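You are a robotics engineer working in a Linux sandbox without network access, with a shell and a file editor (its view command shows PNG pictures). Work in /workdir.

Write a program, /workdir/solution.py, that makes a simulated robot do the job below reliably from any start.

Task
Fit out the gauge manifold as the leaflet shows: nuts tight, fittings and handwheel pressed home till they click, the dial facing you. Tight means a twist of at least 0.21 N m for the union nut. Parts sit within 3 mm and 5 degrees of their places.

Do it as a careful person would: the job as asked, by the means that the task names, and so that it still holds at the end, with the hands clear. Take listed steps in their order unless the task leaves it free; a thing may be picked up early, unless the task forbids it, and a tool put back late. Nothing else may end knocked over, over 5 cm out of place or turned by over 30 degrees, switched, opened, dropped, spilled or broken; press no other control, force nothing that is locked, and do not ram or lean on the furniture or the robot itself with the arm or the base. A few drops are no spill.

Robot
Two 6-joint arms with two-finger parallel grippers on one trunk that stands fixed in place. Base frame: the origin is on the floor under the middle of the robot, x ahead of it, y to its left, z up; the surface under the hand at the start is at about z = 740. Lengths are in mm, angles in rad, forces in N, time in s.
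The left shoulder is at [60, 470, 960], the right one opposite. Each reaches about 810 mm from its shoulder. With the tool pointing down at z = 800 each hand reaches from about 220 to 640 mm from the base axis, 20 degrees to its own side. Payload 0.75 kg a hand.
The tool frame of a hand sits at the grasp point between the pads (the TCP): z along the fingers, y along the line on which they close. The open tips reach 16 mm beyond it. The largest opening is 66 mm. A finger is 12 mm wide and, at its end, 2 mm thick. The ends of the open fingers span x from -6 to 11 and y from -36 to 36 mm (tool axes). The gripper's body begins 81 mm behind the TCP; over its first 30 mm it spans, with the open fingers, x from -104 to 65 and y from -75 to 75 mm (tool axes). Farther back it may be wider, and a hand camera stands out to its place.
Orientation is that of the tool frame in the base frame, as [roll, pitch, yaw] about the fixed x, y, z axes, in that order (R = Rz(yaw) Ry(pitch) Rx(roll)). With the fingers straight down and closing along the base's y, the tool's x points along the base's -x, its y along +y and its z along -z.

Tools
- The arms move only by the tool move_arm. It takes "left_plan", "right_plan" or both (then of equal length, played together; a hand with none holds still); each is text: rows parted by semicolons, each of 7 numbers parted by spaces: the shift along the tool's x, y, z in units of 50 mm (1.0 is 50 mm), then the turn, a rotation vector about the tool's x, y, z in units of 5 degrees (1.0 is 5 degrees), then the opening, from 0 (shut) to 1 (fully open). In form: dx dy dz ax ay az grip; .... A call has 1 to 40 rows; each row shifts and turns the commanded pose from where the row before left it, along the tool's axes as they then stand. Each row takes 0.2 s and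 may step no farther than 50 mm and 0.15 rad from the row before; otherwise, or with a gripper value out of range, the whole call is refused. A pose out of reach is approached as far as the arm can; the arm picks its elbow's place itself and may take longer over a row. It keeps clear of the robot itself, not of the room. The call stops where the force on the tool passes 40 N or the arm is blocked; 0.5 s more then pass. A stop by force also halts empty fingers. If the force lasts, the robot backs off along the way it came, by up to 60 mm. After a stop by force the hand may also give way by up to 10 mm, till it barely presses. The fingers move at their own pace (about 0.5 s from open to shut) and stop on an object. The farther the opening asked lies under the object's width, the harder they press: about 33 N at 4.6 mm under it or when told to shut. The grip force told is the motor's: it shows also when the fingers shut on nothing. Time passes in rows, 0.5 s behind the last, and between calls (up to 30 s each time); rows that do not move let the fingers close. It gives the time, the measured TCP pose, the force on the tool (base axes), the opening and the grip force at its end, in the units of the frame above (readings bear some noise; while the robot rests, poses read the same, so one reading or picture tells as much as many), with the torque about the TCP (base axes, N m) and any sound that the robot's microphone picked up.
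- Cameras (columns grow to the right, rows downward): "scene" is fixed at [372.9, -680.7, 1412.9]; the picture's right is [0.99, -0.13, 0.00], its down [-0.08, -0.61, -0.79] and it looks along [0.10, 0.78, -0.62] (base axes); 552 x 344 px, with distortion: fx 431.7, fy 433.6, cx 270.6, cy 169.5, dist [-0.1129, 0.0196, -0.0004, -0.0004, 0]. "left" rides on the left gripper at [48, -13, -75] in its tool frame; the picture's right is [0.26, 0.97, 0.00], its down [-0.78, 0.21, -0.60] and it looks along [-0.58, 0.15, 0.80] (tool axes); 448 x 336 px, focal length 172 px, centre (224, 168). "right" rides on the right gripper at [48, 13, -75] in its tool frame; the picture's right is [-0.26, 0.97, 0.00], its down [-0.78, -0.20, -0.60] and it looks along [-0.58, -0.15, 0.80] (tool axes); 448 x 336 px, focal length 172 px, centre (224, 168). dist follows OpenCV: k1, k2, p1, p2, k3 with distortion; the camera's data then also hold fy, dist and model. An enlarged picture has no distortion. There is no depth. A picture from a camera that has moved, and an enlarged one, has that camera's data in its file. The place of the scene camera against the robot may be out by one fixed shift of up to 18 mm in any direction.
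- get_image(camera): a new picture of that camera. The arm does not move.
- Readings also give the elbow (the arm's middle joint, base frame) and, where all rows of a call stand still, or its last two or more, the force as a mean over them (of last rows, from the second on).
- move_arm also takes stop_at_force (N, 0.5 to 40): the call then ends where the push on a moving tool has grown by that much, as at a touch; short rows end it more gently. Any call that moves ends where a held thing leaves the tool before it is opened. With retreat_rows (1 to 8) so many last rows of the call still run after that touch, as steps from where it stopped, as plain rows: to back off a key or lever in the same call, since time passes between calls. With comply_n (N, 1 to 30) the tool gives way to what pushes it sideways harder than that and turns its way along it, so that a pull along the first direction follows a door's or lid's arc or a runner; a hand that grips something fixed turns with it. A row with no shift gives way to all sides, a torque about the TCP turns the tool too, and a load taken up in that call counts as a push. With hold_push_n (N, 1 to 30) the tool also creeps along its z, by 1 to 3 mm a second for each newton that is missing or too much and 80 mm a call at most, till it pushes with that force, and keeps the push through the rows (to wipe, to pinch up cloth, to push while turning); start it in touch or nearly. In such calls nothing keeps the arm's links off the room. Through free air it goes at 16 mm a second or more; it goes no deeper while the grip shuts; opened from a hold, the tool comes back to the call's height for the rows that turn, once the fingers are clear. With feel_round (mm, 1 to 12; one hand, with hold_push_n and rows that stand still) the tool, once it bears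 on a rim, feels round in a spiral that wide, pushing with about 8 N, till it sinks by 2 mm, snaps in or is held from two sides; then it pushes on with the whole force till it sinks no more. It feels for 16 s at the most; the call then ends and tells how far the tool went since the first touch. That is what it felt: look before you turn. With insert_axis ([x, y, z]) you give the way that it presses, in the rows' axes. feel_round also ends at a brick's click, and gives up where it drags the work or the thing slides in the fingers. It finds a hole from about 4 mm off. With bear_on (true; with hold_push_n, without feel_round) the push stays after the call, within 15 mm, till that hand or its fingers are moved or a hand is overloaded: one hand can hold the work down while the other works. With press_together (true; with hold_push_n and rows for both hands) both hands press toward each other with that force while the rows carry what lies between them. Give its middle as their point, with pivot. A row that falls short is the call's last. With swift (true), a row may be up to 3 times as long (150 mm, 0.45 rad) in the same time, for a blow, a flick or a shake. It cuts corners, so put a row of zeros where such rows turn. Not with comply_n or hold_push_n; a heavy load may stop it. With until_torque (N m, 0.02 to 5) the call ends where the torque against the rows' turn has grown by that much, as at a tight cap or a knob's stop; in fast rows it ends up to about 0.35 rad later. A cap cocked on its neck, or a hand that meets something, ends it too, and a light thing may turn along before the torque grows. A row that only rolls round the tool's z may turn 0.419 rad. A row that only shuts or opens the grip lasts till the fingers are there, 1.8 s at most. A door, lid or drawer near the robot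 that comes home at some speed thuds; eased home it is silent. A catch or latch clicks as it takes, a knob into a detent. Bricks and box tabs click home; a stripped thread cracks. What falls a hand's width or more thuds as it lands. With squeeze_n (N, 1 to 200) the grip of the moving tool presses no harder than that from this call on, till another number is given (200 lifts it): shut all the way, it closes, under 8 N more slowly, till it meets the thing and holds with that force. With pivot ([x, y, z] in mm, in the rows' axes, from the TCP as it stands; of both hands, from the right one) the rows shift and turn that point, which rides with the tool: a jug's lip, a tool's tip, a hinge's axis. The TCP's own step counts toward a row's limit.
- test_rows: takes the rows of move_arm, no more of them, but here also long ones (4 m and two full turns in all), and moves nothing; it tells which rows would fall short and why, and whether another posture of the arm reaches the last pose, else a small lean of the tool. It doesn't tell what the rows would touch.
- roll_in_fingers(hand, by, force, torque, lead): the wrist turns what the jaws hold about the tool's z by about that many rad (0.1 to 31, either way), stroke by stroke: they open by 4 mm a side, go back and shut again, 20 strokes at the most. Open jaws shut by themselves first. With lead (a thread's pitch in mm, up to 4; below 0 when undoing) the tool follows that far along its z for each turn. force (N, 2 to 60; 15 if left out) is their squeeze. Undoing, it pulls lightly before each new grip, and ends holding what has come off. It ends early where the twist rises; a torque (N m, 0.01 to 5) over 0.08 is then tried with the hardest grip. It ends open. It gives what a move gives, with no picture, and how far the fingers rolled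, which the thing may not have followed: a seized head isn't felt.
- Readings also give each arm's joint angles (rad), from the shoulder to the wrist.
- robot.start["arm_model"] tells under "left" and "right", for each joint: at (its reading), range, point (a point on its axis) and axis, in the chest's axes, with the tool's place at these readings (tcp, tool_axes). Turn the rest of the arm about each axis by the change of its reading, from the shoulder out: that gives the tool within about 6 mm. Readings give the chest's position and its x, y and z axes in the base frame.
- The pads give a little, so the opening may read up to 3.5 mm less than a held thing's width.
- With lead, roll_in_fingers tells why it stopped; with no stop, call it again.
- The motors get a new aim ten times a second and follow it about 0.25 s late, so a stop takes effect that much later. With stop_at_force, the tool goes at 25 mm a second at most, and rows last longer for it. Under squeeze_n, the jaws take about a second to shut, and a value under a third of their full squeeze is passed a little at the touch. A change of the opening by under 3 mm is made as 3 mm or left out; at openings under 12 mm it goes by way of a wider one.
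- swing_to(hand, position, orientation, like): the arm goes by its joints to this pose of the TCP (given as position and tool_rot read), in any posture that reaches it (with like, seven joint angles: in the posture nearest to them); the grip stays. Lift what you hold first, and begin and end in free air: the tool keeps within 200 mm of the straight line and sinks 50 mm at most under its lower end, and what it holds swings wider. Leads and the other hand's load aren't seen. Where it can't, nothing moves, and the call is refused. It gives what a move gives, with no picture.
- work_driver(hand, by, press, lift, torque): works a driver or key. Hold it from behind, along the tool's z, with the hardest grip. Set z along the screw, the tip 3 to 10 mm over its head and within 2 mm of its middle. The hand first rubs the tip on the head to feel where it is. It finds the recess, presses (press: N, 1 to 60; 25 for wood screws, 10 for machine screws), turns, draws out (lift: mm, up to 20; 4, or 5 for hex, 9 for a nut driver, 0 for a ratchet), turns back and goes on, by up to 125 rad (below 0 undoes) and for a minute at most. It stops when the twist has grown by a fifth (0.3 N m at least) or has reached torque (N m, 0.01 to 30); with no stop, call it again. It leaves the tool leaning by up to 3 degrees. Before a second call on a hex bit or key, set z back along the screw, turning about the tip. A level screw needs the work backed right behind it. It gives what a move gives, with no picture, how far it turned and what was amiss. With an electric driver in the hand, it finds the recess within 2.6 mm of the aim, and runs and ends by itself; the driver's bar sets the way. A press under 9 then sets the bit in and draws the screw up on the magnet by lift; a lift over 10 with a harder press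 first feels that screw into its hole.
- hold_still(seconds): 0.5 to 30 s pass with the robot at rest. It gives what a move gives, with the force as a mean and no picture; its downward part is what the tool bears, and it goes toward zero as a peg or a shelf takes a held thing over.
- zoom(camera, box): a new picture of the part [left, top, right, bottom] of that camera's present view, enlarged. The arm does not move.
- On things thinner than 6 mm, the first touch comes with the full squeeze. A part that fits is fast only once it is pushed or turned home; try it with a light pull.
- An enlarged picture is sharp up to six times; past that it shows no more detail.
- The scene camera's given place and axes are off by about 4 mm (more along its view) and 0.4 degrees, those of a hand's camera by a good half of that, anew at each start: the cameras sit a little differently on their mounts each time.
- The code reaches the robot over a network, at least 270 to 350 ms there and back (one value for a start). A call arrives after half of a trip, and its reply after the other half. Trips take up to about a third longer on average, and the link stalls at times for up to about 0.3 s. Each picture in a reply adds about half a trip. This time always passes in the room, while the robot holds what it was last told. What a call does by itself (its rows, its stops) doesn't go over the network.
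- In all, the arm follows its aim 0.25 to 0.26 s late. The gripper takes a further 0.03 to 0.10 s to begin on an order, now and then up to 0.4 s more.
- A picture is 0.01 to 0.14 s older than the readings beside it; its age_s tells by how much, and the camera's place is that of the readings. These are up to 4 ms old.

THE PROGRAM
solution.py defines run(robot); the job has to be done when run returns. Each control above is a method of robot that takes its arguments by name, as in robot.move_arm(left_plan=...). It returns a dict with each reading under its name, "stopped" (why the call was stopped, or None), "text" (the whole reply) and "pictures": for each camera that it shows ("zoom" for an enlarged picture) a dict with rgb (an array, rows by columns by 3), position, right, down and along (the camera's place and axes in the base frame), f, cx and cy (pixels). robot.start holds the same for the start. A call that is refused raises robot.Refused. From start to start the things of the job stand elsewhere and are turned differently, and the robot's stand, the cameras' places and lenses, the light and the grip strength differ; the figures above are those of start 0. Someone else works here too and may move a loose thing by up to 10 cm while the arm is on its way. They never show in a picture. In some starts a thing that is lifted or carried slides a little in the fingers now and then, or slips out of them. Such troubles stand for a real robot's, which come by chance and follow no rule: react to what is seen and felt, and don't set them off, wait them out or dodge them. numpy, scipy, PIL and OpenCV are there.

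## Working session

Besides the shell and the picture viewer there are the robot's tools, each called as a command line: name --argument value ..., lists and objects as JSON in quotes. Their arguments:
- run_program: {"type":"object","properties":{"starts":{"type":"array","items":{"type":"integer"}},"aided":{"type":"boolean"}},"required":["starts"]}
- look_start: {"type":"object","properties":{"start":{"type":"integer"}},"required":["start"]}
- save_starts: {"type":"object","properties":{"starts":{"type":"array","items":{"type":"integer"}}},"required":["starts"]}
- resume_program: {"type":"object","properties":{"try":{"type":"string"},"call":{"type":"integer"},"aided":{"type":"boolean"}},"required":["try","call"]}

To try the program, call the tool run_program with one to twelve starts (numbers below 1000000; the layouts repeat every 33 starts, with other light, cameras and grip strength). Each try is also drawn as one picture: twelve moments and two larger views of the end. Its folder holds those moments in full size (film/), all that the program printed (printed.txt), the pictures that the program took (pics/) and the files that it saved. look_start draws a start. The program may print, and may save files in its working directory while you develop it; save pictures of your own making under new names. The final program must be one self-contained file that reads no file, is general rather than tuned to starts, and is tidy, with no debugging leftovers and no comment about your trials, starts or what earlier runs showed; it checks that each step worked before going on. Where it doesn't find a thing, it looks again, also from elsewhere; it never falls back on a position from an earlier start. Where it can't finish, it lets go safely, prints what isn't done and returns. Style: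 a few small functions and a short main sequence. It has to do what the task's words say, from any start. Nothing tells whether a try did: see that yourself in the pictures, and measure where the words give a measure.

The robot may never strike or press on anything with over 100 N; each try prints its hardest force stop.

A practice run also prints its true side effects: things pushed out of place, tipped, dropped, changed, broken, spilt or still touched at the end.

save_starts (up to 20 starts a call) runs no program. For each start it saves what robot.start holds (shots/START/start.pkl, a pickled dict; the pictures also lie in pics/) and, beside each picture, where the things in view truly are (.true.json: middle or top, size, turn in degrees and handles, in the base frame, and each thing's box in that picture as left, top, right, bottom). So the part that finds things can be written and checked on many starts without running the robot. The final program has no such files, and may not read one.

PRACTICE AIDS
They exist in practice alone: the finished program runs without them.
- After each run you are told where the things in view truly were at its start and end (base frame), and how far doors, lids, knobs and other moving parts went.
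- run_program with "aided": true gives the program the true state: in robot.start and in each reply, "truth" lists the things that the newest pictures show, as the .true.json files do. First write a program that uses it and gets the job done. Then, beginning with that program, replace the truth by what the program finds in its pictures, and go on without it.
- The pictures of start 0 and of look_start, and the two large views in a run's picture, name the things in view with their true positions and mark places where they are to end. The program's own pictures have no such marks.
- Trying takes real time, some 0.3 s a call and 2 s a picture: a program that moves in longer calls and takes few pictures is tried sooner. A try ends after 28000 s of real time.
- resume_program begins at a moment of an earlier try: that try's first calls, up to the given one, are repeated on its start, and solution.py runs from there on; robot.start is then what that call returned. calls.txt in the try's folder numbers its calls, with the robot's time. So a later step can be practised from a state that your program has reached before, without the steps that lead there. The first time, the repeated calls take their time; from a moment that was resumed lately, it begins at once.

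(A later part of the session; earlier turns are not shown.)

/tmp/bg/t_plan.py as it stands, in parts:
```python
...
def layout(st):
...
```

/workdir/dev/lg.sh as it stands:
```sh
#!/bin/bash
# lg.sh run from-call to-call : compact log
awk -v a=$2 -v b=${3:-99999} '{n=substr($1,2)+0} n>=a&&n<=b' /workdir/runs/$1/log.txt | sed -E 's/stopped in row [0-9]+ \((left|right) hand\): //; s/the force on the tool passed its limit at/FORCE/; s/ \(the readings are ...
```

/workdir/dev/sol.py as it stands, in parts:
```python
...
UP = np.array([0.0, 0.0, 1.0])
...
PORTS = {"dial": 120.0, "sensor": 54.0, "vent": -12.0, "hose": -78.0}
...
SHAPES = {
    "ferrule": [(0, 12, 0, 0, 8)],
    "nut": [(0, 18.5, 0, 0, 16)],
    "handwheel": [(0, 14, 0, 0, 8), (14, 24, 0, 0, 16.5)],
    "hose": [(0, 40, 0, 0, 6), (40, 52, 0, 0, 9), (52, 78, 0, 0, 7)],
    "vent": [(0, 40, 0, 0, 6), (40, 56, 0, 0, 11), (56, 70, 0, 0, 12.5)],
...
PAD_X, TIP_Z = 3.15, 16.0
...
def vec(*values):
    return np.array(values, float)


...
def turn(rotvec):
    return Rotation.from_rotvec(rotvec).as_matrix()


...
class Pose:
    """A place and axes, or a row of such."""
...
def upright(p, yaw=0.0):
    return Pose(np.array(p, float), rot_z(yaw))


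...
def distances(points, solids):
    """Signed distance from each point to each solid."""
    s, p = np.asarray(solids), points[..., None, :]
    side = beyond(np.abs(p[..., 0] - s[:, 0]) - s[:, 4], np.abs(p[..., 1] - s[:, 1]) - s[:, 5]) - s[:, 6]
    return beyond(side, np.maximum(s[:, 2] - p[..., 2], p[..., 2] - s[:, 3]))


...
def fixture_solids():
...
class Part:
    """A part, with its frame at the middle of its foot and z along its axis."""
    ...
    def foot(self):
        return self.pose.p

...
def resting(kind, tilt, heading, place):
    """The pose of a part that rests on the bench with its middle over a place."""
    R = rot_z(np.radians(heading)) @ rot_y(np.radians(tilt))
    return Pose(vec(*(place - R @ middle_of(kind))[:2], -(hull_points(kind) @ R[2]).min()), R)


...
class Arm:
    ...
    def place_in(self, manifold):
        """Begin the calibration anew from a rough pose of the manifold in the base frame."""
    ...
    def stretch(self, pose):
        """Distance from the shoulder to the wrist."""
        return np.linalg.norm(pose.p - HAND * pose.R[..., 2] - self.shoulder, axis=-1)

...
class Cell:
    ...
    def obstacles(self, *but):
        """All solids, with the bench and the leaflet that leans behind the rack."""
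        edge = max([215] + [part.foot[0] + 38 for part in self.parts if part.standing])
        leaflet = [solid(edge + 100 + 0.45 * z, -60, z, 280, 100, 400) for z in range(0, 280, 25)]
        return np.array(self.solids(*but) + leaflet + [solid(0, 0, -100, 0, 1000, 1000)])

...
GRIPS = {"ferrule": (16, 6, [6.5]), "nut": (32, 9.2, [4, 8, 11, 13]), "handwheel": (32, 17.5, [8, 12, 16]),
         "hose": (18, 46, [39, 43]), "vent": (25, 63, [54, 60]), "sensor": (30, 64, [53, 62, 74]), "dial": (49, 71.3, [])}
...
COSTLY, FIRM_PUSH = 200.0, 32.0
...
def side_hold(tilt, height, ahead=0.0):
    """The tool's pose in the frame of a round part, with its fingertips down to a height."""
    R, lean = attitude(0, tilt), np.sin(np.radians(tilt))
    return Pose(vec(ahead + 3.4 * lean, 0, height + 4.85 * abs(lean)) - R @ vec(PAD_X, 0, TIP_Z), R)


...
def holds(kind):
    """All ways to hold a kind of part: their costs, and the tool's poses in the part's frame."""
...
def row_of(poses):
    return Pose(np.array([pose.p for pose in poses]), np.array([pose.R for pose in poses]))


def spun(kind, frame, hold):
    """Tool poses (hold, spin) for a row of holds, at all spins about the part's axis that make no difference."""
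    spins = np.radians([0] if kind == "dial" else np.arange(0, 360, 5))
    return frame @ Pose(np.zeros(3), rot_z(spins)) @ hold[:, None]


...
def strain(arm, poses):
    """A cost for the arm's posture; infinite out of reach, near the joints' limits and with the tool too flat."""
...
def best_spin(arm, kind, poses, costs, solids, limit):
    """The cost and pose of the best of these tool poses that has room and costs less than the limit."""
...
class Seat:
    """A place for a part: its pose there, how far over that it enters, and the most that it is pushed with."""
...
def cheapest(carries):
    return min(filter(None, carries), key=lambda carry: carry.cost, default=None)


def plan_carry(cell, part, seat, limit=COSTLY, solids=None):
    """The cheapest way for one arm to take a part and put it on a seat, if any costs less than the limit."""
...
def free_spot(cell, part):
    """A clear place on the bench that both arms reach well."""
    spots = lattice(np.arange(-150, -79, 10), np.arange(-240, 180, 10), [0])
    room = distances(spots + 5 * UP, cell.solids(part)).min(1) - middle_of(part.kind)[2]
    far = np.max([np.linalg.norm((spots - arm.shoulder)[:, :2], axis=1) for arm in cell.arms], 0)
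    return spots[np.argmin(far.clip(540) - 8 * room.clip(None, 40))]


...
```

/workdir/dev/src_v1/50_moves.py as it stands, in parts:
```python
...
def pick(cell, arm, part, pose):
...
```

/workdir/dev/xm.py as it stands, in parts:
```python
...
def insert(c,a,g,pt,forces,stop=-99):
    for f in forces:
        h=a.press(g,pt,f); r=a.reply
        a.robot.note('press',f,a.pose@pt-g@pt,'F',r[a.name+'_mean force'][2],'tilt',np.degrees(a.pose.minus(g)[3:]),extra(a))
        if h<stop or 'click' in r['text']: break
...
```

View /tmp/a.png

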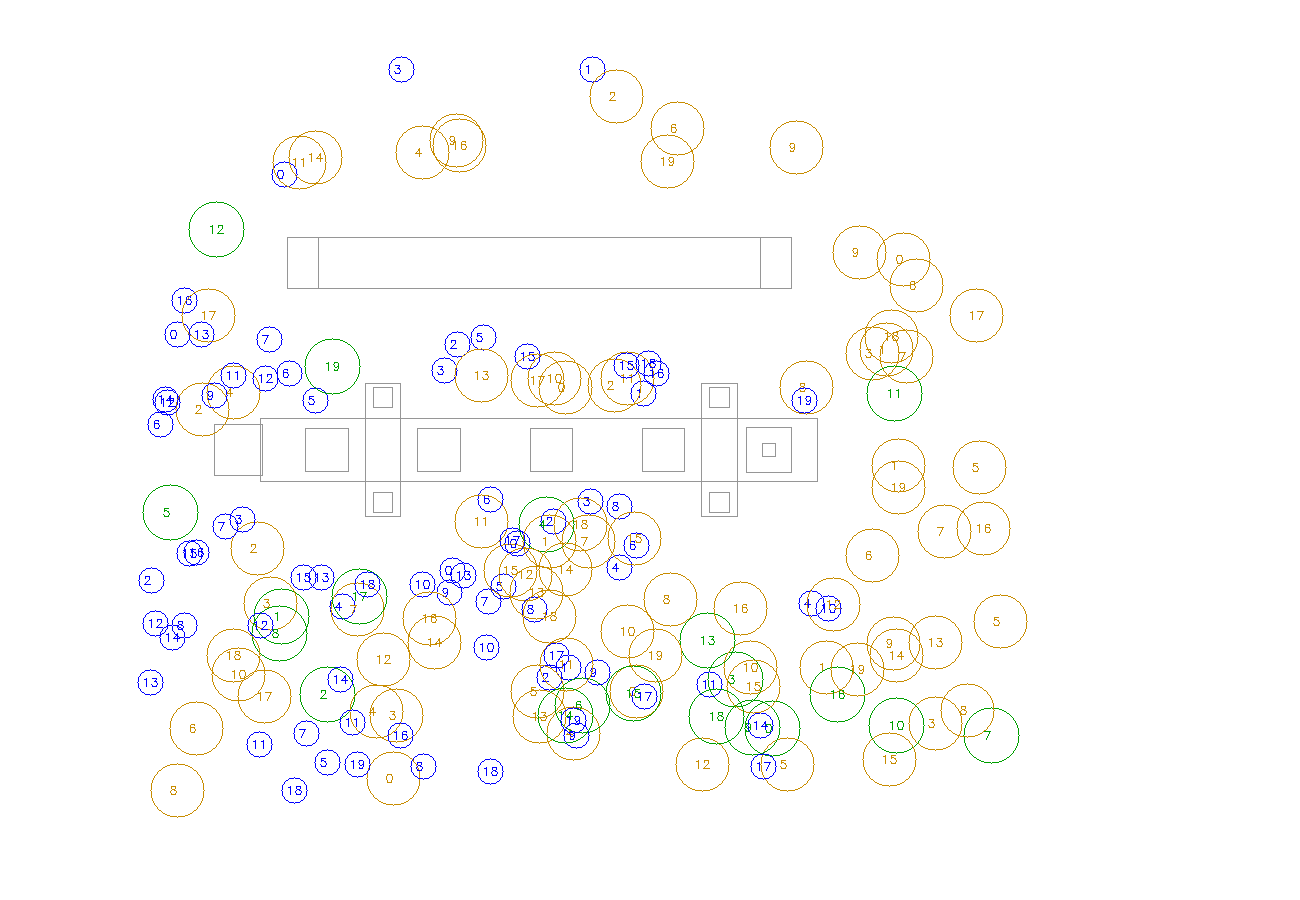

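```bash
cd /workdir/dev; cat > t_cov.py <<'E'
from t_plan import *
import itertools
def can(c,p,solids):
    base,hold=holds(p.kind); picks=spun(p.kind,p.pose,hold)
    best=(COSTLY,None)
    for arm in c.arms:
        s=strain(arm,picks); b=base+s.min(1)
        for h in np.argsort(b):
            if b[h]>=best[0]: break
            t,pk=best_spin(arm,p.kind,picks[h],s[h],solids,best[0]-base[h])
            if pk: return base[h]+t
    return None
c,_=layout(0); c.parts=c.parts[:4]; fit=list(c.parts)
rng=np.random.default_rng(int(sys.argv[1])); n=0
Ms=[(460,0)]*6+[(460,-50)]*3+[(460,100)]*3+[(460,50)]*2+[(460,-100)]*2+[(410,150),(410,100),(510,50),(510,0),(510,-50),(510,100)]
t0=time.time()
while time.time()-t0<500:
    M=vec(*Ms[rng.integers(len(Ms))],740)
    for a in c.arms: a.place_in(upright(M))
    kind=rng.choice(['ferrule','nut','handwheel'],p=[.45,.45,.1]); r=SHAPES[kind][-1][-1]
    zone=rng.random()<.5
    f=vec(rng.uniform(153+r,228),rng.uniform(-160,150),0) if zone else vec(rng.uniform(20+r,75-r if r<10 else 50),rng.uniform(-160,150),0)
    if np.hypot(*(f+M)[:2])>710 or distances(f+5*UP,fixture_solids()).min()<r+2: continue
    p=Part(kind,upright(f)); c.parts=fit+[p]; res=None
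    if zone==0 and kind!='ferrule': c.parts+=[Part('ferrule',upright([0,y,50.7]),True) for y in PORTS.values()]
    for k in range(5):
        for rem in itertools.combinations(fit,k):
            if (t:=can(c,p,c.obstacles(p,*rem))) is not None: res=(k,[x.kind for x in rem],round(t)); break
        if res: break
    print('behind' if zone else 'gap',M[:2].astype(int),kind,f[:2].round(),res,flush=True)
E
export OMP_NUM_THREADS=1 OPENBLAS_NUM_THREADS=1; python3 t_cov.py 1 > /tmp/c1.txt & python3 t_cov.py 2 > /tmp/c2.txt; wait; cat /tmp/c1.txt /tmp/c2.txt > /tmp/c.txt; for z in behind gap; do echo $z; for k in '(0,' '(1,' '(2,' '(3,' '(4,' None; do echo -n "$k $(grep ^$z /tmp/c.txt | grep -cF "$k"); "; done; echo; done; grep -F -e '(2,' -e '(3,' -e '(4,' -e None /tmp/c.txt | sort | head -70
```

```text
behind
(0, 366; (1, 284; (2, 30; (3, 1; (4, 0; None 246; 
gap
(0, 723; (1, 0; (2, 0; (3, 0; (4, 0; None 52; 
behind [ 460 -100] ferrule [163. 109.] None
behind [ 460 -100] ferrule [168.  46.] (2, ['dial', 'hose'], 40)
behind [ 460 -100] ferrule [175.  45.] (2, ['dial', 'hose'], 30)
behind [ 460 -100] ferrule [192.  88.] None
behind [ 460 -100] ferrule [192. 122.] None
behind [ 460 -100] ferrule [195. 112.] None
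behind [ 460 -100] ferrule [202.  97.] None
behind [ 460 -100] ferrule [208.  67.] None
behind [ 460 -100] ferrule [214.  49.] None
behind [ 460 -100] ferrule [214.  53.] None
behind [ 460 -100] ferrule [216.  31.] None
behind [ 460 -100] ferrule [217.  85.] None
behind [ 460 -100] ferrule [225.  68.] None
behind [ 460 -100] handwheel [203.  83.] None
behind [ 460 -100] handwheel [206. 124.] None
behind [ 460 -100] nut [170.  82.] (2, ['hose', 'sensor'], 65)
behind [ 460 -100] nut [181.  90.] None
behind [ 460 -100] nut [190.  52.] (2, ['dial', 'hose'], 49)
behind [ 460 -100] nut [192.  49.] (2, ['dial', 'hose'], 49)
behind [ 460 -100] nut [204. 117.] None
behind [ 460 -100] nut [210.  54.] None
behind [ 460 -100] nut [211. 144.] None
behind [ 460 -100] nut [219.  99.] None
behind [410 100] ferrule [225. -95.] None
behind [460   0] ferrule [166.  -6.] None
behind [460   0] ferrule [171. -16.] (2, ['vent', 'dial'], 69)
behind [460   0] ferrule [173. -15.] None
behind [460   0] ferrule [177. -23.] (2, ['vent', 'dial'], 55)
behind [460   0] ferrule [184. -37.] (2, ['vent', 'dial'], 48)
behind [460   0] ferrule [185.  32.] None
behind [460   0] ferrule [185. -10.] None
behind [460   0] ferrule [187. -24.] None
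behind [460   0] ferrule [188.  17.] None
behind [460   0] ferrule [191. -60.] (2, ['vent', 'dial'], 44)
behind [460   0] ferrule [194.  34.] None
behind [460   0] ferrule [195. -40.] None
behind [460   0] ferrule [196.  11.] None
behind [460   0] ferrule [196. -67.] (2, ['vent', 'dial'], 46)
behind [460   0] ferrule [197.  -1.] None
behind [460   0] ferrule [197.  33.] None
behind [460   0] ferrule [197. -17.] None
behind [460   0] ferrule [199.  -5.] None
behind [460   0] ferrule [200.  42.] None
behind [460   0] ferrule [200. -25.] None
behind [460   0] ferrule [204. -22.] None
behind [460   0] ferrule [205. -59.] None
behind [460   0] ferrule [212. -49.] None
behind [460   0] ferrule [213. -70.] None
behind [460   0] ferrule [214. -24.] None
behind [460   0] ferrule [216.  53.] None
behind [460   0] ferrule [216. -11.] None
behind [460   0] ferrule [218. -18.] None
behind [460   0] ferrule [219.  -2.] None
behind [460   0] ferrule [219.  20.] None
behind [460   0] ferrule [219. -44.] None
behind [460   0] ferrule [220.  28.] None
behind [460   0] ferrule [221.  65.] None
behind [460   0] ferrule [222. -24.] None
behind [460   0] ferrule [224. -87.] None
behind [460   0] ferrule [225.  37.] None
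behind [460   0] ferrule [227.  20.] None
behind [460   0] ferrule [228. -27.] None
behind [460   0] handwheel [197. -14.] None
behind [460   0] handwheel [205.  48.] None
behind [460   0] handwheel [207. -42.] None
behind [460   0] handwheel [211.  -2.] None
behind [460   0] handwheel [212.  33.] None
behind [460   0] handwheel [213.  44.] None
behind [460   0] handwheel [214. -63.] (2, ['vent', 'dial'], 61)
behind [460   0] handwheel [218. -34.] None
```

```bash
cd /workdir/dev; cat > /tmp/q2.py <<'E'
import sys,re; sys.path.insert(0,'/workdir/dev')
from t_plan import *
def far(b): return min(np.hypot(b[0]-60,b[1]-470),np.hypot(b[0]-60,b[1]+470))
R=[]
for st in range(20):
    c,M=layout(st)
    for p in c.parts[4:]: R.append((round(far(p.foot+M)),st,p.kind,p.foot[:2].round().tolist(),(p.foot+M)[:2].round().tolist()))
for r in sorted(R)[::-1][:14]: print(r)
D={}
for l in open('/tmp/c.txt'):
    z=l.split()[0]; n=[float(x) for x in re.findall(r'-?\d+\.?',l)[:4]]
    d=far(vec(n[0]+n[2],n[1]+n[3])); k='None' if 'None' in l else l[l.index('(')+1]
    D.setdefault((z,int(d//10*10)),[]).append(k)
    if k=='None' and (z=='gap' and d<660 or d<700): print(round(d),l.strip())
import collections
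for k in sorted(D): print(k,dict(collections.Counter(D[k])))
E
python3 /tmp/q2.py
```

```text
(721, 9, 'nut', [182.0, 44.0], [642.0, 44.0])
(712, 2, 'nut', [208.0, -50.0], [668.0, -100.0])
(690, 3, 'ferrule', [224.0, 76.0], [684.0, 176.0])
(688, 19, 'nut', [170.0, -80.0], [580.0, 20.0])
(676, 4, 'nut', [175.0, 64.0], [635.0, 114.0])
(675, 1, 'ferrule', [224.0, -36.0], [634.0, 114.0])
(667, 14, 'nut', [172.0, 127.0], [632.0, 127.0])
(665, 16, 'nut', [179.0, 42.0], [639.0, 142.0])
(658, 9, 'nut', [178.0, -156.0], [638.0, -156.0])
(654, 6, 'nut', [189.0, -86.0], [649.0, -186.0])
(654, 2, 'ferrule', [62.0, 43.0], [522.0, -7.0])
(649, 0, 'ferrule', [162.0, 145.0], [622.0, 145.0])
(646, 12, 'handwheel', [130.0, 185.0], [640.0, 185.0])
(642, 5, 'ferrule', [66.0, 28.0], [526.0, 28.0])
671 gap [510   0] ferrule [ 39. -10.] None
636 gap [460 -50] ferrule [29. 49.] None
639 gap [510 100] nut [ 38. -43.] None
640 gap [460   0] nut [38.  3.] None
651 gap [510  50] ferrule [ 33. -17.] None
680 gap [510   0] handwheel [41.  0.] None
613 gap [510  50] ferrule [31. 40.] None
653 gap [510   0] ferrule [41. 40.] None
639 gap [510 100] nut [ 38. -42.] None
628 gap [ 460 -100] ferrule [ 30. 112.] None
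634 gap [460   0] ferrule [41. 14.] None
626 gap [460   0] nut [37. 22.] None
653 gap [510 -50] ferrule [40. 11.] None
638 gap [460   0] ferrule [33. -1.] None
628 gap [460 -50] ferrule [36. 32.] None
658 gap [510   0] handwheel [ 39. -30.] None
635 gap [460   0] handwheel [38. 10.] None
634 gap [460 -50] nut [36. 40.] None
651 gap [510 -50] nut [39. 10.] None
637 gap [460  50] ferrule [ 40. -60.] None
665 gap [510   0] nut [38. 18.] None
651 gap [510 -50] ferrule [31. 19.] None
657 gap [510 -50] nut [40. 18.] None
637 gap [460   0] nut [36.  6.] None
623 gap [510  50] ferrule [32. 26.] None
624 gap [460   0] ferrule [ 32. -20.] None
671 gap [510   0] nut [38. 10.] None
666 gap [510 100] nut [ 39. -82.] None
668 gap [510   0] ferrule [32.  8.] None
609 gap [460 100] ferrule [  31. -140.] None
650 gap [510   0] nut [ 45. -49.] None
620 gap [460 -50] ferrule [36. 21.] None
622 gap [460   0] ferrule [ 35. -26.] None
677 gap [510  50] ferrule [ 43. -56.] None
645 gap [460  50] nut [ 46. -46.] None
635 gap [510 100] ferrule [ 39. -35.] None
663 gap [510 100] ferrule [ 46. -70.] None
656 gap [510 100] nut [ 50. -54.] None
659 gap [510   0] ferrule [42. 32.] None
597 gap [460 -50] ferrule [ 34. 110.] None
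664 gap [510  50] ferrule [ 44. -24.] None
658 gap [510   0] ferrule [45. 37.] None
626 gap [460   0] ferrule [ 29. -14.] None
661 gap [510   0] handwheel [ 40. -26.] None
681 gap [510   0] nut [46. -3.] None
676 gap [510   0] handwheel [40. -5.] None
637 gap [460   0] ferrule [38.  8.] None
647 gap [510 100] ferrule [ 36. -57.] None
666 gap [510 100] ferrule [ 43. -78.] None
639 gap [460   0] ferrule [40.  6.] None
633 gap [460 -50] ferrule [30. 45.] None
640 gap [510   0] nut [ 40. -59.] None
('behind', 540) {'0': 1}
('behind', 560) {'0': 2}
('behind', 570) {'0': 3}
('behind', 580) {'0': 4, '1': 1}
('behind', 590) {'0': 2}
('behind', 600) {'0': 7}
('behind', 610) {'0': 10}
('behind', 620) {'0': 12}
('behind', 630) {'0': 20}
('behind', 640) {'0': 18, '1': 7}
('behind', 650) {'0': 28, '1': 10}
('behind', 660) {'1': 20, '0': 33}
('behind', 670) {'0': 39, '1': 24}
('behind', 680) {'1': 26, '0': 35}
('behind', 690) {'0': 37, '1': 28}
('behind', 700) {'0': 46, '1': 48, '2': 2}
('behind', 710) {'1': 59, '0': 37, '2': 2}
('behind', 720) {'1': 42, '2': 15, '0': 27, 'None': 2}
('behind', 730) {'None': 48, '2': 11, '1': 19, '0': 5, '3': 1}
('behind', 740) {'None': 67}
('behind', 750) {'None': 54}
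('behind', 760) {'None': 39}
('behind', 770) {'None': 28}
('behind', 780) {'None': 6}
('behind', 790) {'None': 2}
('gap', 430) {'0': 2}
('gap', 440) {'0': 5}
('gap', 450) {'0': 5}
('gap', 460) {'0': 2}
('gap', 470) {'0': 6}
('gap', 480) {'0': 3}
('gap', 490) {'0': 11}
('gap', 500) {'0': 18}
('gap', 510) {'0': 17}
('gap', 520) {'0': 13}
('gap', 530) {'0': 24}
('gap', 540) {'0': 45}
('gap', 550) {'0': 34}
('gap', 560) {'0': 53}
('gap', 570) {'0': 43}
('gap', 580) {'0': 55}
('gap', 590) {'0': 56, 'None': 1}
('gap', 600) {'0': 60, 'None': 1}
('gap', 610) {'0': 67, 'None': 1}
('gap', 620) {'0': 71, 'None': 8}
('gap', 630) {'None': 14, '0': 56}
('gap', 640) {'0': 46, 'None': 4}
('gap', 650) {'0': 21, 'None': 10}
('gap', 660) {'0': 7, 'None': 7}
('gap', 670) {'None': 5, '0': 3}
('gap', 680) {'None': 1}
```

```bash
cd /workdir/runs; grep -H '!!' 029*/log.txt 03[0-3]*/log.txt | grep -v "030_start0" | sed -E 's/log.txt://' | cut -c1-170; cd ../dev; ./lg.sh 033_start10 100 135 | cut -c1-200
```

```text
029_start0/#348 !! Upset the ferrule does not go in
029_start0/#348 !! Failed there is no place to put the ferrule down
029_start0/#348 !! Failed there is no place to put the ferrule down
029_start14/#49 !! Failed the left arm could not make out the manifold
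029_start15/#189 !! Upset stopped in row 3 (right hand): the force on the tool passed its limit at 53 N (the readings are from after the stop); the commanded pose is now 
029_start15/#202 !! Upset the ferrule has shifted
029_start15/#351 !! Upset the ferrule does not go in
029_start15/#498 !! Upset the ferrule is not where it was
029_start15/#561 !! Upset the ferrule is not where it was
029_start15/#577 !! Upset the ferrule is not where it was
029_start15/#599 !! Upset the ferrule is not where it was
029_start15/#620 !! Upset the ferrule is not where it was
029_start15/#646 !! Upset the ferrule is not where it was
029_start15/#704 !! Failed fitting the ferrule did not succeed
029_start7/#217 !! Failed no arm can get at the ferrule
030_start14/#798 !! Upset stopped in row 2 (right hand): the force on the tool passed its limit at 40 N (the readings are from after the stop); the commanded pose is now 
030_start14/#799 !! Upset stopped in row 3 (right hand): the force on the tool passed its limit at 40 N (the readings are from after the stop); the commanded pose is now 
030_start14/#800 !! Upset stopped in row 3 (right hand): the force on the tool passed its limit at 41 N (the readings are from after the stop); the commanded pose is now 
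030_start14/#801 !! Upset stopped in row 3 (right hand): the force on the tool passed its limit at 40 N (the readings are from after the stop); the commanded pose is now 
030_start14/#801 !! Failed the hand could not be freed
030_start14/#802 !! Upset stopped in row 4 (right hand): the force on the tool passed its limit at 42 N (the readings are from after the stop); the commanded pose is now 
030_start14/#803 !! Upset stopped in row 3 (right hand): the force on the tool passed its limit at 40 N (the readings are from after the stop); the commanded pose is now 
030_start14/#804 !! Upset stopped in row 3 (right hand): the force on the tool passed its limit at 40 N (the readings are from after the stop); the commanded pose is now 
030_start14/#804 !! Failed the hand could not be freed
030_start14/#805 !! Upset stopped in row 3 (right hand): the force on the tool passed its limit at 40 N (the readings are from after the stop); the commanded pose is now 
030_start14/#806 !! Upset stopped in row 3 (right hand): the force on the tool passed its limit at 40 N (the readings are from after the stop); the commanded pose is now 
030_start14/#807 !! Upset stopped in row 3 (right hand): the force on the tool passed its limit at 40 N (the readings are from after the stop); the commanded pose is now 
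030_start14/#808 !! Upset stopped in row 3 (right hand): the force on the tool passed its limit at 40 N (the readings are from after the stop); the commanded pose is now 
030_start14/#808 !! Failed the hand could not be freed
030_start15/#348 !! Upset stopped in row 1 (left hand): the held thing left the tool; the commanded pose is now the measured one
030_start7/#227 !! Upset stopped in row 4 (left hand): the held thing left the tool; the commanded pose is now the measured one
030_start7/#432 !! Upset stopped in row 2 (right hand): the force on the tool passed its limit at 40 N (the readings are from after the stop); the commanded pose is now t
030_start7/#433 !! Upset stopped in row 5 (right hand): the force on the tool passed its limit at 40 N (the readings are from after the stop); the commanded pose is now t
030_start7/#434 !! Upset stopped in row 4 (right hand): the force on the tool passed its limit at 40 N (the readings are from after the stop); the commanded pose is now t
030_start7/#435 !! Upset stopped in row 4 (right hand): the force on the tool passed its limit at 40 N (the readings are from after the stop); the commanded pose is now t
030_start7/#435 !! Failed the hand could not be freed
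031_start0/#552 !! Upset stopped in row 3 (right hand): the force on the tool passed its limit at 43 N (the readings are from after the stop); the commanded pose is now t
031_start1/#236 !! Upset a pose was out of reach
031_start1/#312 !! Upset a pose was out of reach
031_start1/#367 !! Upset a pose was out of reach
031_start1/#436 !! Upset a pose was out of reach
031_start1/#556 !! Upset a pose was out of reach
031_start1/#658 !! Upset the dial does not go in
031_start1/#773 !! Upset the dial does not go in
031_start1/#826 !! Upset a pose was out of reach
031_start1/#923 !! Upset the dial does not go in
031_start1/#1007 !! Upset a pose was out of reach
031_start1/#1063 !! Upset a pose was out of reach
031_start1/#1156 !! Upset the dial does not go in
031_start1/#1272 !! Upset the dial does not go in
031_start1/#1368 !! Upset the dial does not go in
031_start1/#1368 !! Failed the hand could not be freed
031_start1/#1475 !! Upset the dial does not go in
031_start1/#1575 !! Upset the dial does not go in
031_start1/#1686 !! Upset the dial does not go in
031_start1/#1686 !! Failed the hand could not be freed
031_start12/#64 !! Upset there is no free way
031_start12/#66 !! Upset there is no free way
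031_start12/#68 !! Upset there is no free way
031_start12/#70 !! Upset there is no free way
031_start12/#72 !! Upset there is no free way
031_start12/#74 !! Upset there is no free way
031_start12/#76 !! Upset there is no free way
031_start12/#78 !! Upset there is no free way
031_start12/#80 !! Upset there is no free way
031_start12/#82 !! Upset there is no free way
031_start12/#84 !! Upset there is no free way
031_start12/#86 !! Upset there is no free way
031_start12/#88 !! Upset there is no free way
031_start12/#90 !! Upset there is no free way
031_start12/#92 !! Failed fitting the ferrule did not succeed
031_start14/#460 !! Upset stopped in row 4 (right hand): the held thing left the tool; the commanded pose is now the measured one
031_start14/#874 !! Upset stopped in row 2 (right hand): the force on the tool passed its limit at 40 N (the readings are from after the stop); the commanded pose is now 
031_start2/#448 !! Upset the fingers did not close on the nut
031_start2/#498 !! Upset a pose was out of reach
031_start2/#646 !! Upset a pose was out of reach
031_start2/#757 !! Upset the dial does not go in
031_start2/#829 !! Upset a pose was out of reach
031_start2/#946 !! Upset the dial does not go in
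031_start2/#1045 !! Upset the dial does not go in
031_start2/#1135 !! Upset the dial does not go in
031_start2/#1135 !! Failed the hand could not be freed
031_start2/#1243 !! Upset the dial does not go in
031_start2/#1361 !! Upset the dial does not go in
031_start2/#1471 !! Upset the dial does not go in
031_start2/#1471 !! Failed the hand could not be freed
031_start3/#178 !! Upset there is no free way
031_start3/#180 !! Upset there is no free way
031_start3/#182 !! Upset there is no free way
031_start3/#184 !! Upset there is no free way
031_start3/#186 !! Upset there is no free way
031_start3/#188 !! Upset there is no free way
031_start3/#190 !! Upset there is no free way
031_start3/#192 !! Upset there is no free way
031_start3/#194 !! Upset there is no free way
031_start3/#196 !! Upset there is no free way
031_start3/#198 !! Upset there is no free way
031_start3/#200 !! Upset there is no free way
031_start3/#202 !! Upset there is no free way
031_start3/#204 !! Upset there is no free way
031_start3/#206 !! Failed fitting the ferrule did not succeed
031_start4/#520 !! Upset the nut has shifted
031_start9/#918 !! Upset stopped in row 2 (right hand): the force on the tool passed its limit at 42 N (the readings are from after the stop); the commanded pose is now t
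033_start1/#134 !! Upset the ferrule is not where it was
033_start10/#113 !! Upset the fingers did not close on the ferrule
033_start16/#608 !! Upset the nut has shifted
033_start2/#229 !! Upset the nut has shifted
033_start2/#333 !! Upset stopped in row 6 (left hand): the held thing left the tool; the commanded pose is now the measured one
033_start5/#1046 !! Upset the handwheel is not where it was
033_start5/#1051 !! Failed no arm can get at the handwheel
033_start8/#699 !! Upset stopped in row 3 (right hand): the force on the tool passed its limit at 40 N (the readings are from after the stop); the commanded pose is now t
#102 push True 6.7@0/0.2 5.0@0/0.6 4.2@0/0.7 4.5@0/0.6 3.1@1/0.1 3.2@1/0.2 3.1@2/0.1 3.1@3/0.0 2.9@4/0.2 2.3@5/0.4 2.1@5/0.1 1.9@6/0.1 1.9@7/0.2 1.9@9/0.6 1.9@10/0.3 0.9@12/0.5 0.7@12/0.3
#106 look ferrule n84 s0.93 True at [0.1,120.2,51.2] moved [0.1,0.2,0.5] tilt 0.6 
#106 carried True
#106 STEP 1 ferrule sensor real 307s
#106 CARRY ferrule [-116.1,27.4,0.9] tilt 0 left cost 25 tool 8/8 reach 498/552 to [0.0,54.0,50.7]
#109 look ferrule n108 s0.92 True at [-117.0,26.3,1.4] moved [-0.9,-1.1,0.5] tilt 0.1 
#113 !! Upset the fingers did not close on the ferrule
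#113 recover 
#117 look ferrule n0 s0.00 False at [-117.0,26.3,1.4] moved [0.0,0.0,0.0] tilt 0.1 
#118 spot [-28.2,129.1] ferrule n37 s0.33 [-33.8,107.3,7.2] tilt 86 missing ['ferrule']
#119 spot [-27.3,141.5] ferrule n34 s0.43 [-24.5,138.7,6.1] tilt 83 missing ['ferrule']
#120 spot [-27.9,67.9] handwheel n41 s0.35 [-23.1,63.7,-0.2] tilt 0 missing ['ferrule']
#121 spot [-27.2,108.4] ferrule n21 s0.45 [-29.2,92.0,7.1] tilt 90 missing ['ferrule']
#122 spot [-27.5,-47.4] nut n30 s0.45 [-13.5,-59.1,0.6] tilt 0 missing ['ferrule']
#127 look ferrule n0 s0.00 False at [-117.0,26.3,1.4] moved [0.0,0.0,0.0] tilt 0.1 
#128 spot [-53.4,5.9] ferrule n100 s0.85 [-53.5,4.2,0.3] tilt 0 missing []
#128 searched v110,-110 d110,-40 h110,30 s110,100 n-132,172 n43,-13 n-106,-56 f-92,-175 n-127,-129 f37,130 h-161,-215 f-53,4 missing []
#128 CARRY ferrule [-53.5,4.2,0.3] tilt 0 left cost 27 tool 12/12 reach 538/538 to [0.0,54.0,50.7]
#133 look ferrule n107 s0.91 True at [-54.0,3.9,2.1] moved [-0.6,-0.4,1.7] tilt 0.2 
```

```bash
cd /workdir/dev; cp -r src src_033; cat > t_cov2.py <<'E'
from t_plan import *
import re,sol
def can(c,p,solids,lean,ways):
    base,hold=ways
    L=Pose(vec(PAD_X,0,TIP_Z),turn(vec(np.radians(lean),0,0)))@upright(-vec(PAD_X,0,TIP_Z))
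    picks=spun(p.kind,p.pose,hold@L); best=(COSTLY,None)
    for arm in c.arms:
        s=strain(arm,picks); b=base+s.min(1)
        for h in np.argsort(b):
            if b[h]>=best[0]: break
            t,pk=best_spin(arm,p.kind,picks[h],s[h],solids,best[0]-base[h])
            if pk: best=(base[h]+t,pk)
    return round(best[0]) if best[1] else None
def ways(kind,heights,aheads):
    w=[(3*abs(a),side_hold(t,h,a)) for h in heights for t in range(0,60,2) for a in aheads]
    return np.array([c for c,_ in w]),row_of([p for _,p in w])
c,_=layout(0); c.parts=c.parts[:4]; fit=list(c.parts)
L=[l for l in open('/tmp/c.txt') if 'None' in l and l.startswith(sys.argv[1])]
k=0
for l in L:
    n=[float(x) for x in re.findall(r'-?\d+\.?',l)[:4]]; kind=[k for k in GRIPS if k in l][0]; M=vec(*n[:2],740); f=vec(*n[2:],0)
    b=f+M; d=min(np.hypot(b[0]-60,b[1]-470),np.hypot(b[0]-60,b[1]+470))
    if d>755: continue
    k+=1
    if sys.argv[1]=='behind' and k%4: continue
    for a in c.arms: a.place_in(upright(M))
    p=Part(kind,upright(f)); c.parts=(fit if sys.argv[1]=='gap' else [])+[p]; S=c.obstacles(p); H=GRIPS[kind][2]
    W=ways(kind,H,(0,-3,3)); W2=ways(kind,[H[-1],H[-1]+2],(0,-3,3,-5,5))
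    m=lambda l,W:min(filter(None,[can(c,p,S,s*l,W) for s in ((1,-1) if l else (1,))]),default=None)
    print(round(d),n,kind[:3],'plain',m(0,W),'ext',m(0,W2),'l8',m(8,W),'l16',m(16,W),'l16ext',m(16,W2),flush=True)
E
export OMP_NUM_THREADS=1 OPENBLAS_NUM_THREADS=1; timeout 500 python3 t_cov2.py gap > /tmp/c1.txt & timeout 500 python3 t_cov2.py behind > /tmp/c2.txt; wait; sort /tmp/c1.txt; sort /tmp/c2.txt
```

```text
597 [460.0, -50.0, 34.0, 110.0] fer plain None ext None l8 None l16 60 l16ext 28
609 [460.0, 100.0, 31.0, -140.0] fer plain None ext 63 l8 46 l16 39 l16ext 36
613 [510.0, 50.0, 31.0, 40.0] fer plain None ext 72 l8 64 l16 47 l16ext 41
620 [460.0, -50.0, 36.0, 21.0] fer plain None ext 68 l8 40 l16 37 l16ext 31
622 [460.0, 0.0, 35.0, -26.0] fer plain None ext 79 l8 53 l16 42 l16ext 36
623 [510.0, 50.0, 32.0, 26.0] fer plain None ext None l8 74 l16 57 l16ext 47
624 [460.0, 0.0, 32.0, -20.0] fer plain None ext None l8 69 l16 56 l16ext 49
626 [460.0, 0.0, 29.0, -14.0] fer plain None ext None l8 None l16 72 l16ext 60
626 [460.0, 0.0, 37.0, 22.0] nut plain 65 ext 57 l8 34 l16 22 l16ext 21
628 [460.0, -100.0, 30.0, 112.0] fer plain None ext None l8 None l16 71 l16ext 54
628 [460.0, -50.0, 36.0, 32.0] fer plain None ext None l8 65 l16 45 l16ext 37
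633 [460.0, -50.0, 30.0, 45.0] fer plain None ext None l8 None l16 None l16ext 70
634 [460.0, -50.0, 36.0, 40.0] nut plain 82 ext 69 l8 48 l16 38 l16ext 35
634 [460.0, 0.0, 41.0, 14.0] fer plain None ext 87 l8 52 l16 34 l16ext 28
635 [460.0, 0.0, 38.0, 10.0] han plain 67 ext 60 l8 36 l16 27 l16ext 26
635 [510.0, 100.0, 39.0, -35.0] fer plain None ext 76 l8 49 l16 31 l16ext 28
636 [460.0, -50.0, 29.0, 49.0] fer plain None ext None l8 None l16 None l16ext 72
637 [460.0, 0.0, 36.0, 6.0] nut plain None ext 83 l8 53 l16 38 l16ext 32
637 [460.0, 0.0, 38.0, 8.0] fer plain None ext None l8 80 l16 43 l16ext 39
637 [460.0, 50.0, 40.0, -60.0] fer plain None ext 70 l8 44 l16 30 l16ext 25
638 [460.0, 0.0, 33.0, -1.0] fer plain None ext None l8 None l16 56 l16ext 49
639 [460.0, 0.0, 40.0, 6.0] fer plain None ext None l8 62 l16 37 l16ext 32
639 [510.0, 100.0, 38.0, -42.0] nut plain None ext 75 l8 46 l16 28 l16ext 25
639 [510.0, 100.0, 38.0, -43.0] nut plain None ext 76 l8 47 l16 28 l16ext 25
640 [460.0, 0.0, 38.0, 3.0] nut plain None ext 81 l8 44 l16 30 l16ext 27
640 [510.0, 0.0, 40.0, -59.0] nut plain 67 ext 57 l8 30 l16 23 l16ext 22
645 [460.0, 50.0, 46.0, -46.0] nut plain 74 ext 60 l8 32 l16 22 l16ext 21
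647 [510.0, 100.0, 36.0, -57.0] fer plain None ext None l8 None l16 None l16ext 71
650 [510.0, 0.0, 45.0, -49.0] nut plain 73 ext 65 l8 35 l16 23 l16ext 22
651 [510.0, -50.0, 31.0, 19.0] fer plain None ext None l8 None l16 None l16ext None
651 [510.0, -50.0, 39.0, 10.0] nut plain None ext 91 l8 45 l16 32 l16ext 28
651 [510.0, 50.0, 33.0, -17.0] fer plain None ext None l8 None l16 None l16ext 67
653 [510.0, -50.0, 40.0, 11.0] fer plain None ext None l8 75 l16 42 l16ext 37
653 [510.0, 0.0, 41.0, 40.0] fer plain None ext None l8 55 l16 38 l16ext 34
656 [510.0, 100.0, 50.0, -54.0] nut plain 62 ext 53 l8 33 l16 27 l16ext 25
657 [510.0, -50.0, 40.0, 18.0] nut plain None ext None l8 79 l16 33 l16ext 29
658 [510.0, 0.0, 39.0, -30.0] han plain None ext 93 l8 68 l16 51 l16ext 44
658 [510.0, 0.0, 45.0, 37.0] fer plain None ext 71 l8 46 l16 33 l16ext 28
659 [510.0, 0.0, 42.0, 32.0] fer plain None ext None l8 74 l16 39 l16ext 35
661 [510.0, 0.0, 40.0, -26.0] han plain None ext 93 l8 69 l16 51 l16ext 45
663 [510.0, 100.0, 46.0, -70.0] fer plain None ext None l8 None l16 49 l16ext 43
664 [510.0, 50.0, 44.0, -24.0] fer plain None ext 85 l8 55 l16 42 l16ext 39
665 [510.0, 0.0, 38.0, 18.0] nut plain None ext None l8 None l16 70 l16ext 57
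666 [510.0, 100.0, 39.0, -82.0] nut plain None ext 85 l8 68 l16 63 l16ext 53
666 [510.0, 100.0, 43.0, -78.0] fer plain None ext None l8 None l16 71 l16ext 58
668 [510.0, 0.0, 32.0, 8.0] fer plain None ext None l8 None l16 None l16ext None
671 [510.0, 0.0, 38.0, 10.0] nut plain None ext None l8 None l16 71 l16ext 60
671 [510.0, 0.0, 39.0, -10.0] fer plain None ext None l8 None l16 None l16ext 77
676 [510.0, 0.0, 40.0, -5.0] han plain None ext 80 l8 61 l16 53 l16ext 48
677 [510.0, 50.0, 43.0, -56.0] fer plain None ext None l8 None l16 59 l16ext 51
680 [510.0, 0.0, 41.0, 0.0] han plain None ext None l8 60 l16 49 l16ext 45
681 [510.0, 0.0, 46.0, -3.0] nut plain None ext 85 l8 51 l16 42 l16ext 40
732 [460.0, -50.0, 204.0, -7.0] fer plain None ext 55 l8 None l16 None l16ext 55
736 [460.0, 100.0, 208.0, -44.0] fer plain None ext None l8 None l16 None l16ext 78
737 [460.0, -50.0, 216.0, -16.0] nut plain None ext 49 l8 None l16 None l16ext 52
737 [460.0, 0.0, 194.0, 34.0] fer plain None ext None l8 None l16 None l16ext None
737 [460.0, 0.0, 199.0, 40.0] nut plain None ext 54 l8 None l16 None l16ext 57
737 [460.0, 0.0, 200.0, 42.0] fer plain None ext None l8 None l16 None l16ext None
737 [460.0, 50.0, 198.0, -90.0] fer plain None ext None l8 None l16 None l16ext None
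738 [460.0, 0.0, 186.0, 21.0] nut plain None ext 55 l8 None l16 None l16ext 58
738 [460.0, 100.0, 221.0, -28.0] nut plain None ext 54 l8 None l16 None l16ext 57
739 [460.0, 0.0, 201.0, -40.0] nut plain None ext 55 l8 None l16 None l16ext 82
740 [460.0, -50.0, 210.0, -1.0] fer plain None ext None l8 None l16 None l16ext None
740 [460.0, 0.0, 211.0, 53.0] nut plain None ext None l8 None l16 None l16ext None
741 [460.0, 0.0, 178.0, -7.0] nut plain None ext None l8 None l16 None l16ext None
741 [460.0, 0.0, 221.0, 65.0] fer plain None ext None l8 None l16 None l16ext None
742 [460.0, -50.0, 175.0, 49.0] han plain None ext None l8 None l16 None l16ext None
742 [460.0, 0.0, 182.0, 10.0] nut plain None ext None l8 None l16 None l16ext None
743 [460.0, -50.0, 219.0, 109.0] fer plain None ext None l8 None l16 None l16ext None
743 [460.0, 0.0, 212.0, -49.0] fer plain None ext None l8 None l16 None l16ext None
745 [460.0, 0.0, 227.0, -67.0] nut plain None ext None l8 None l16 None l16ext None
746 [460.0, 0.0, 213.0, 44.0] han plain None ext None l8 None l16 None l16ext None
747 [460.0, 0.0, 205.0, -32.0] nut plain None ext None l8 None l16 None l16ext None
748 [460.0, -50.0, 201.0, 25.0] nut plain None ext None l8 None l16 None l16ext None
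748 [460.0, 100.0, 224.0, -42.0] han plain None ext None l8 None l16 None l16ext None
749 [460.0, -100.0, 208.0, 67.0] fer plain None ext None l8 None l16 None l16ext None
749 [460.0, -50.0, 221.0, -1.0] nut plain None ext None l8 None l16 None l16ext None
749 [460.0, 0.0, 197.0, -17.0] fer plain None ext None l8 None l16 None l16ext None
749 [460.0, 100.0, 227.0, -40.0] nut plain None ext None l8 None l16 None l16ext None
751 [460.0, -100.0, 195.0, 112.0] fer plain None ext None l8 None l16 None l16ext None
751 [460.0, -50.0, 196.0, 63.0] fer plain None ext None l8 None l16 None l16ext None
751 [460.0, -50.0, 222.0, 99.0] nut plain None ext None l8 None l16 None l16ext None
751 [460.0, 0.0, 219.0, -44.0] fer plain None ext None l8 None l16 None l16ext None
751 [460.0, 100.0, 197.0, -86.0] nut plain None ext None l8 None l16 None l16ext None
751 [510.0, -50.0, 179.0, -10.0] nut plain None ext None l8 None l16 None l16ext None
752 [460.0, 0.0, 204.0, -22.0] fer plain None ext None l8 None l16 None l16ext None
754 [510.0, -50.0, 181.0, -7.0] nut plain None ext None l8 None l16 None l16ext None
755 [460.0, -100.0, 204.0, 117.0] nut plain None ext None l8 None l16 None l16ext None
```

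```bash
cd /workdir/dev; cat > /tmp/q3.py <<'E'
import sys; sys.path.insert(0,'/workdir/dev')
from t_plan import *
c,_=layout(0); c.parts=c.parts[:4]; fit=list(c.parts)
def d(k): return 'None' if not k else '%s c%.0f t%.0f/%.0f s%.0f/%.0f'%(k.arm.name[0],k.cost,*np.degrees(np.arccos([-k.pick.R[2,2],-k.place.R[2,2]])),k.arm.stretch(k.pick),k.arm.stretch(k.place))
for M in ((460,0),(410,150),(510,0)):
  for a in c.arms: a.place_in(upright([*M,740]))
  for kind,a,bs in (('handwheel',180,(60,72,80,90)),('nut',180,(90,)),('nut',90,(0,)),('handwheel',90,(0,)),('handwheel',60,(0,))):
    c.parts=fit; p=Part(kind,upright([0,0,0])); spot=free_spot(c,p); p.pose=resting(kind,a,40,spot); c.parts=fit+[p]; t0=time.time()
    print(M,spot,kind,a,[(b,d(cheapest(plan_carry(c,p,Seat(resting(kind,b,h,spot))) for h in range(0,360,30 if b else 360)))) for b in bs],'%.0fs'%(time.time()-t0),flush=True)
E
python3 /tmp/q3.py
```

```text
(460, 0) [-150.    0.    0.] handwheel 180 [(60, 'None'), (72, 'None'), (80, 'r c87 t42/58 s513/473'), (90, 'l c76 t30/60 s531/473')] 5s
(460, 0) [-150.    0.    0.] nut 180 [(90, 'l c59 t42/48 s536/472')] 1s
(460, 0) [-150.    0.    0.] nut 90 [(0, 'l c55 t48/42 s526/500')] 0s
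(460, 0) [-150.    0.    0.] handwheel 90 [(0, 'l c55 t42/48 s523/486')] 0s
(460, 0) [-150.    0.    0.] handwheel 60 [(0, 'l c35 t34/26 s514/442')] 0s
(410, 150) [-150. -180.    0.] handwheel 180 [(60, 'None'), (72, 'None'), (80, 'r c85 t42/58 s530/505'), (90, 'r c75 t30/60 s531/507')] 5s
(410, 150) [-150. -180.    0.] nut 180 [(90, 'r c57 t30/60 s530/509')] 2s
(410, 150) [-150. -180.    0.] nut 90 [(0, 'l c55 t48/42 s515/503')] 0s
(410, 150) [-150. -180.    0.] handwheel 90 [(0, 'l c55 t42/48 s514/502')] 0s
(410, 150) [-150. -180.    0.] handwheel 60 [(0, 'l c37 t32/28 s515/450')] 0s
(510, 0) [-150.    0.    0.] handwheel 180 [(60, 'None'), (72, 'None'), (80, 'l c86 t42/58 s536/510'), (90, 'l c76 t30/60 s536/510')] 5s
(510, 0) [-150.    0.    0.] nut 180 [(90, 'l c58 t42/48 s535/508')] 1s
(510, 0) [-150.    0.    0.] nut 90 [(0, 'l c57 t32/58 s540/540')] 0s
(510, 0) [-150.    0.    0.] handwheel 90 [(0, 'l c57 t32/58 s540/540')] 0s
(510, 0) [-150.    0.    0.] handwheel 60 [(0, 'l c36 t33/28 s539/461')] 0s
```

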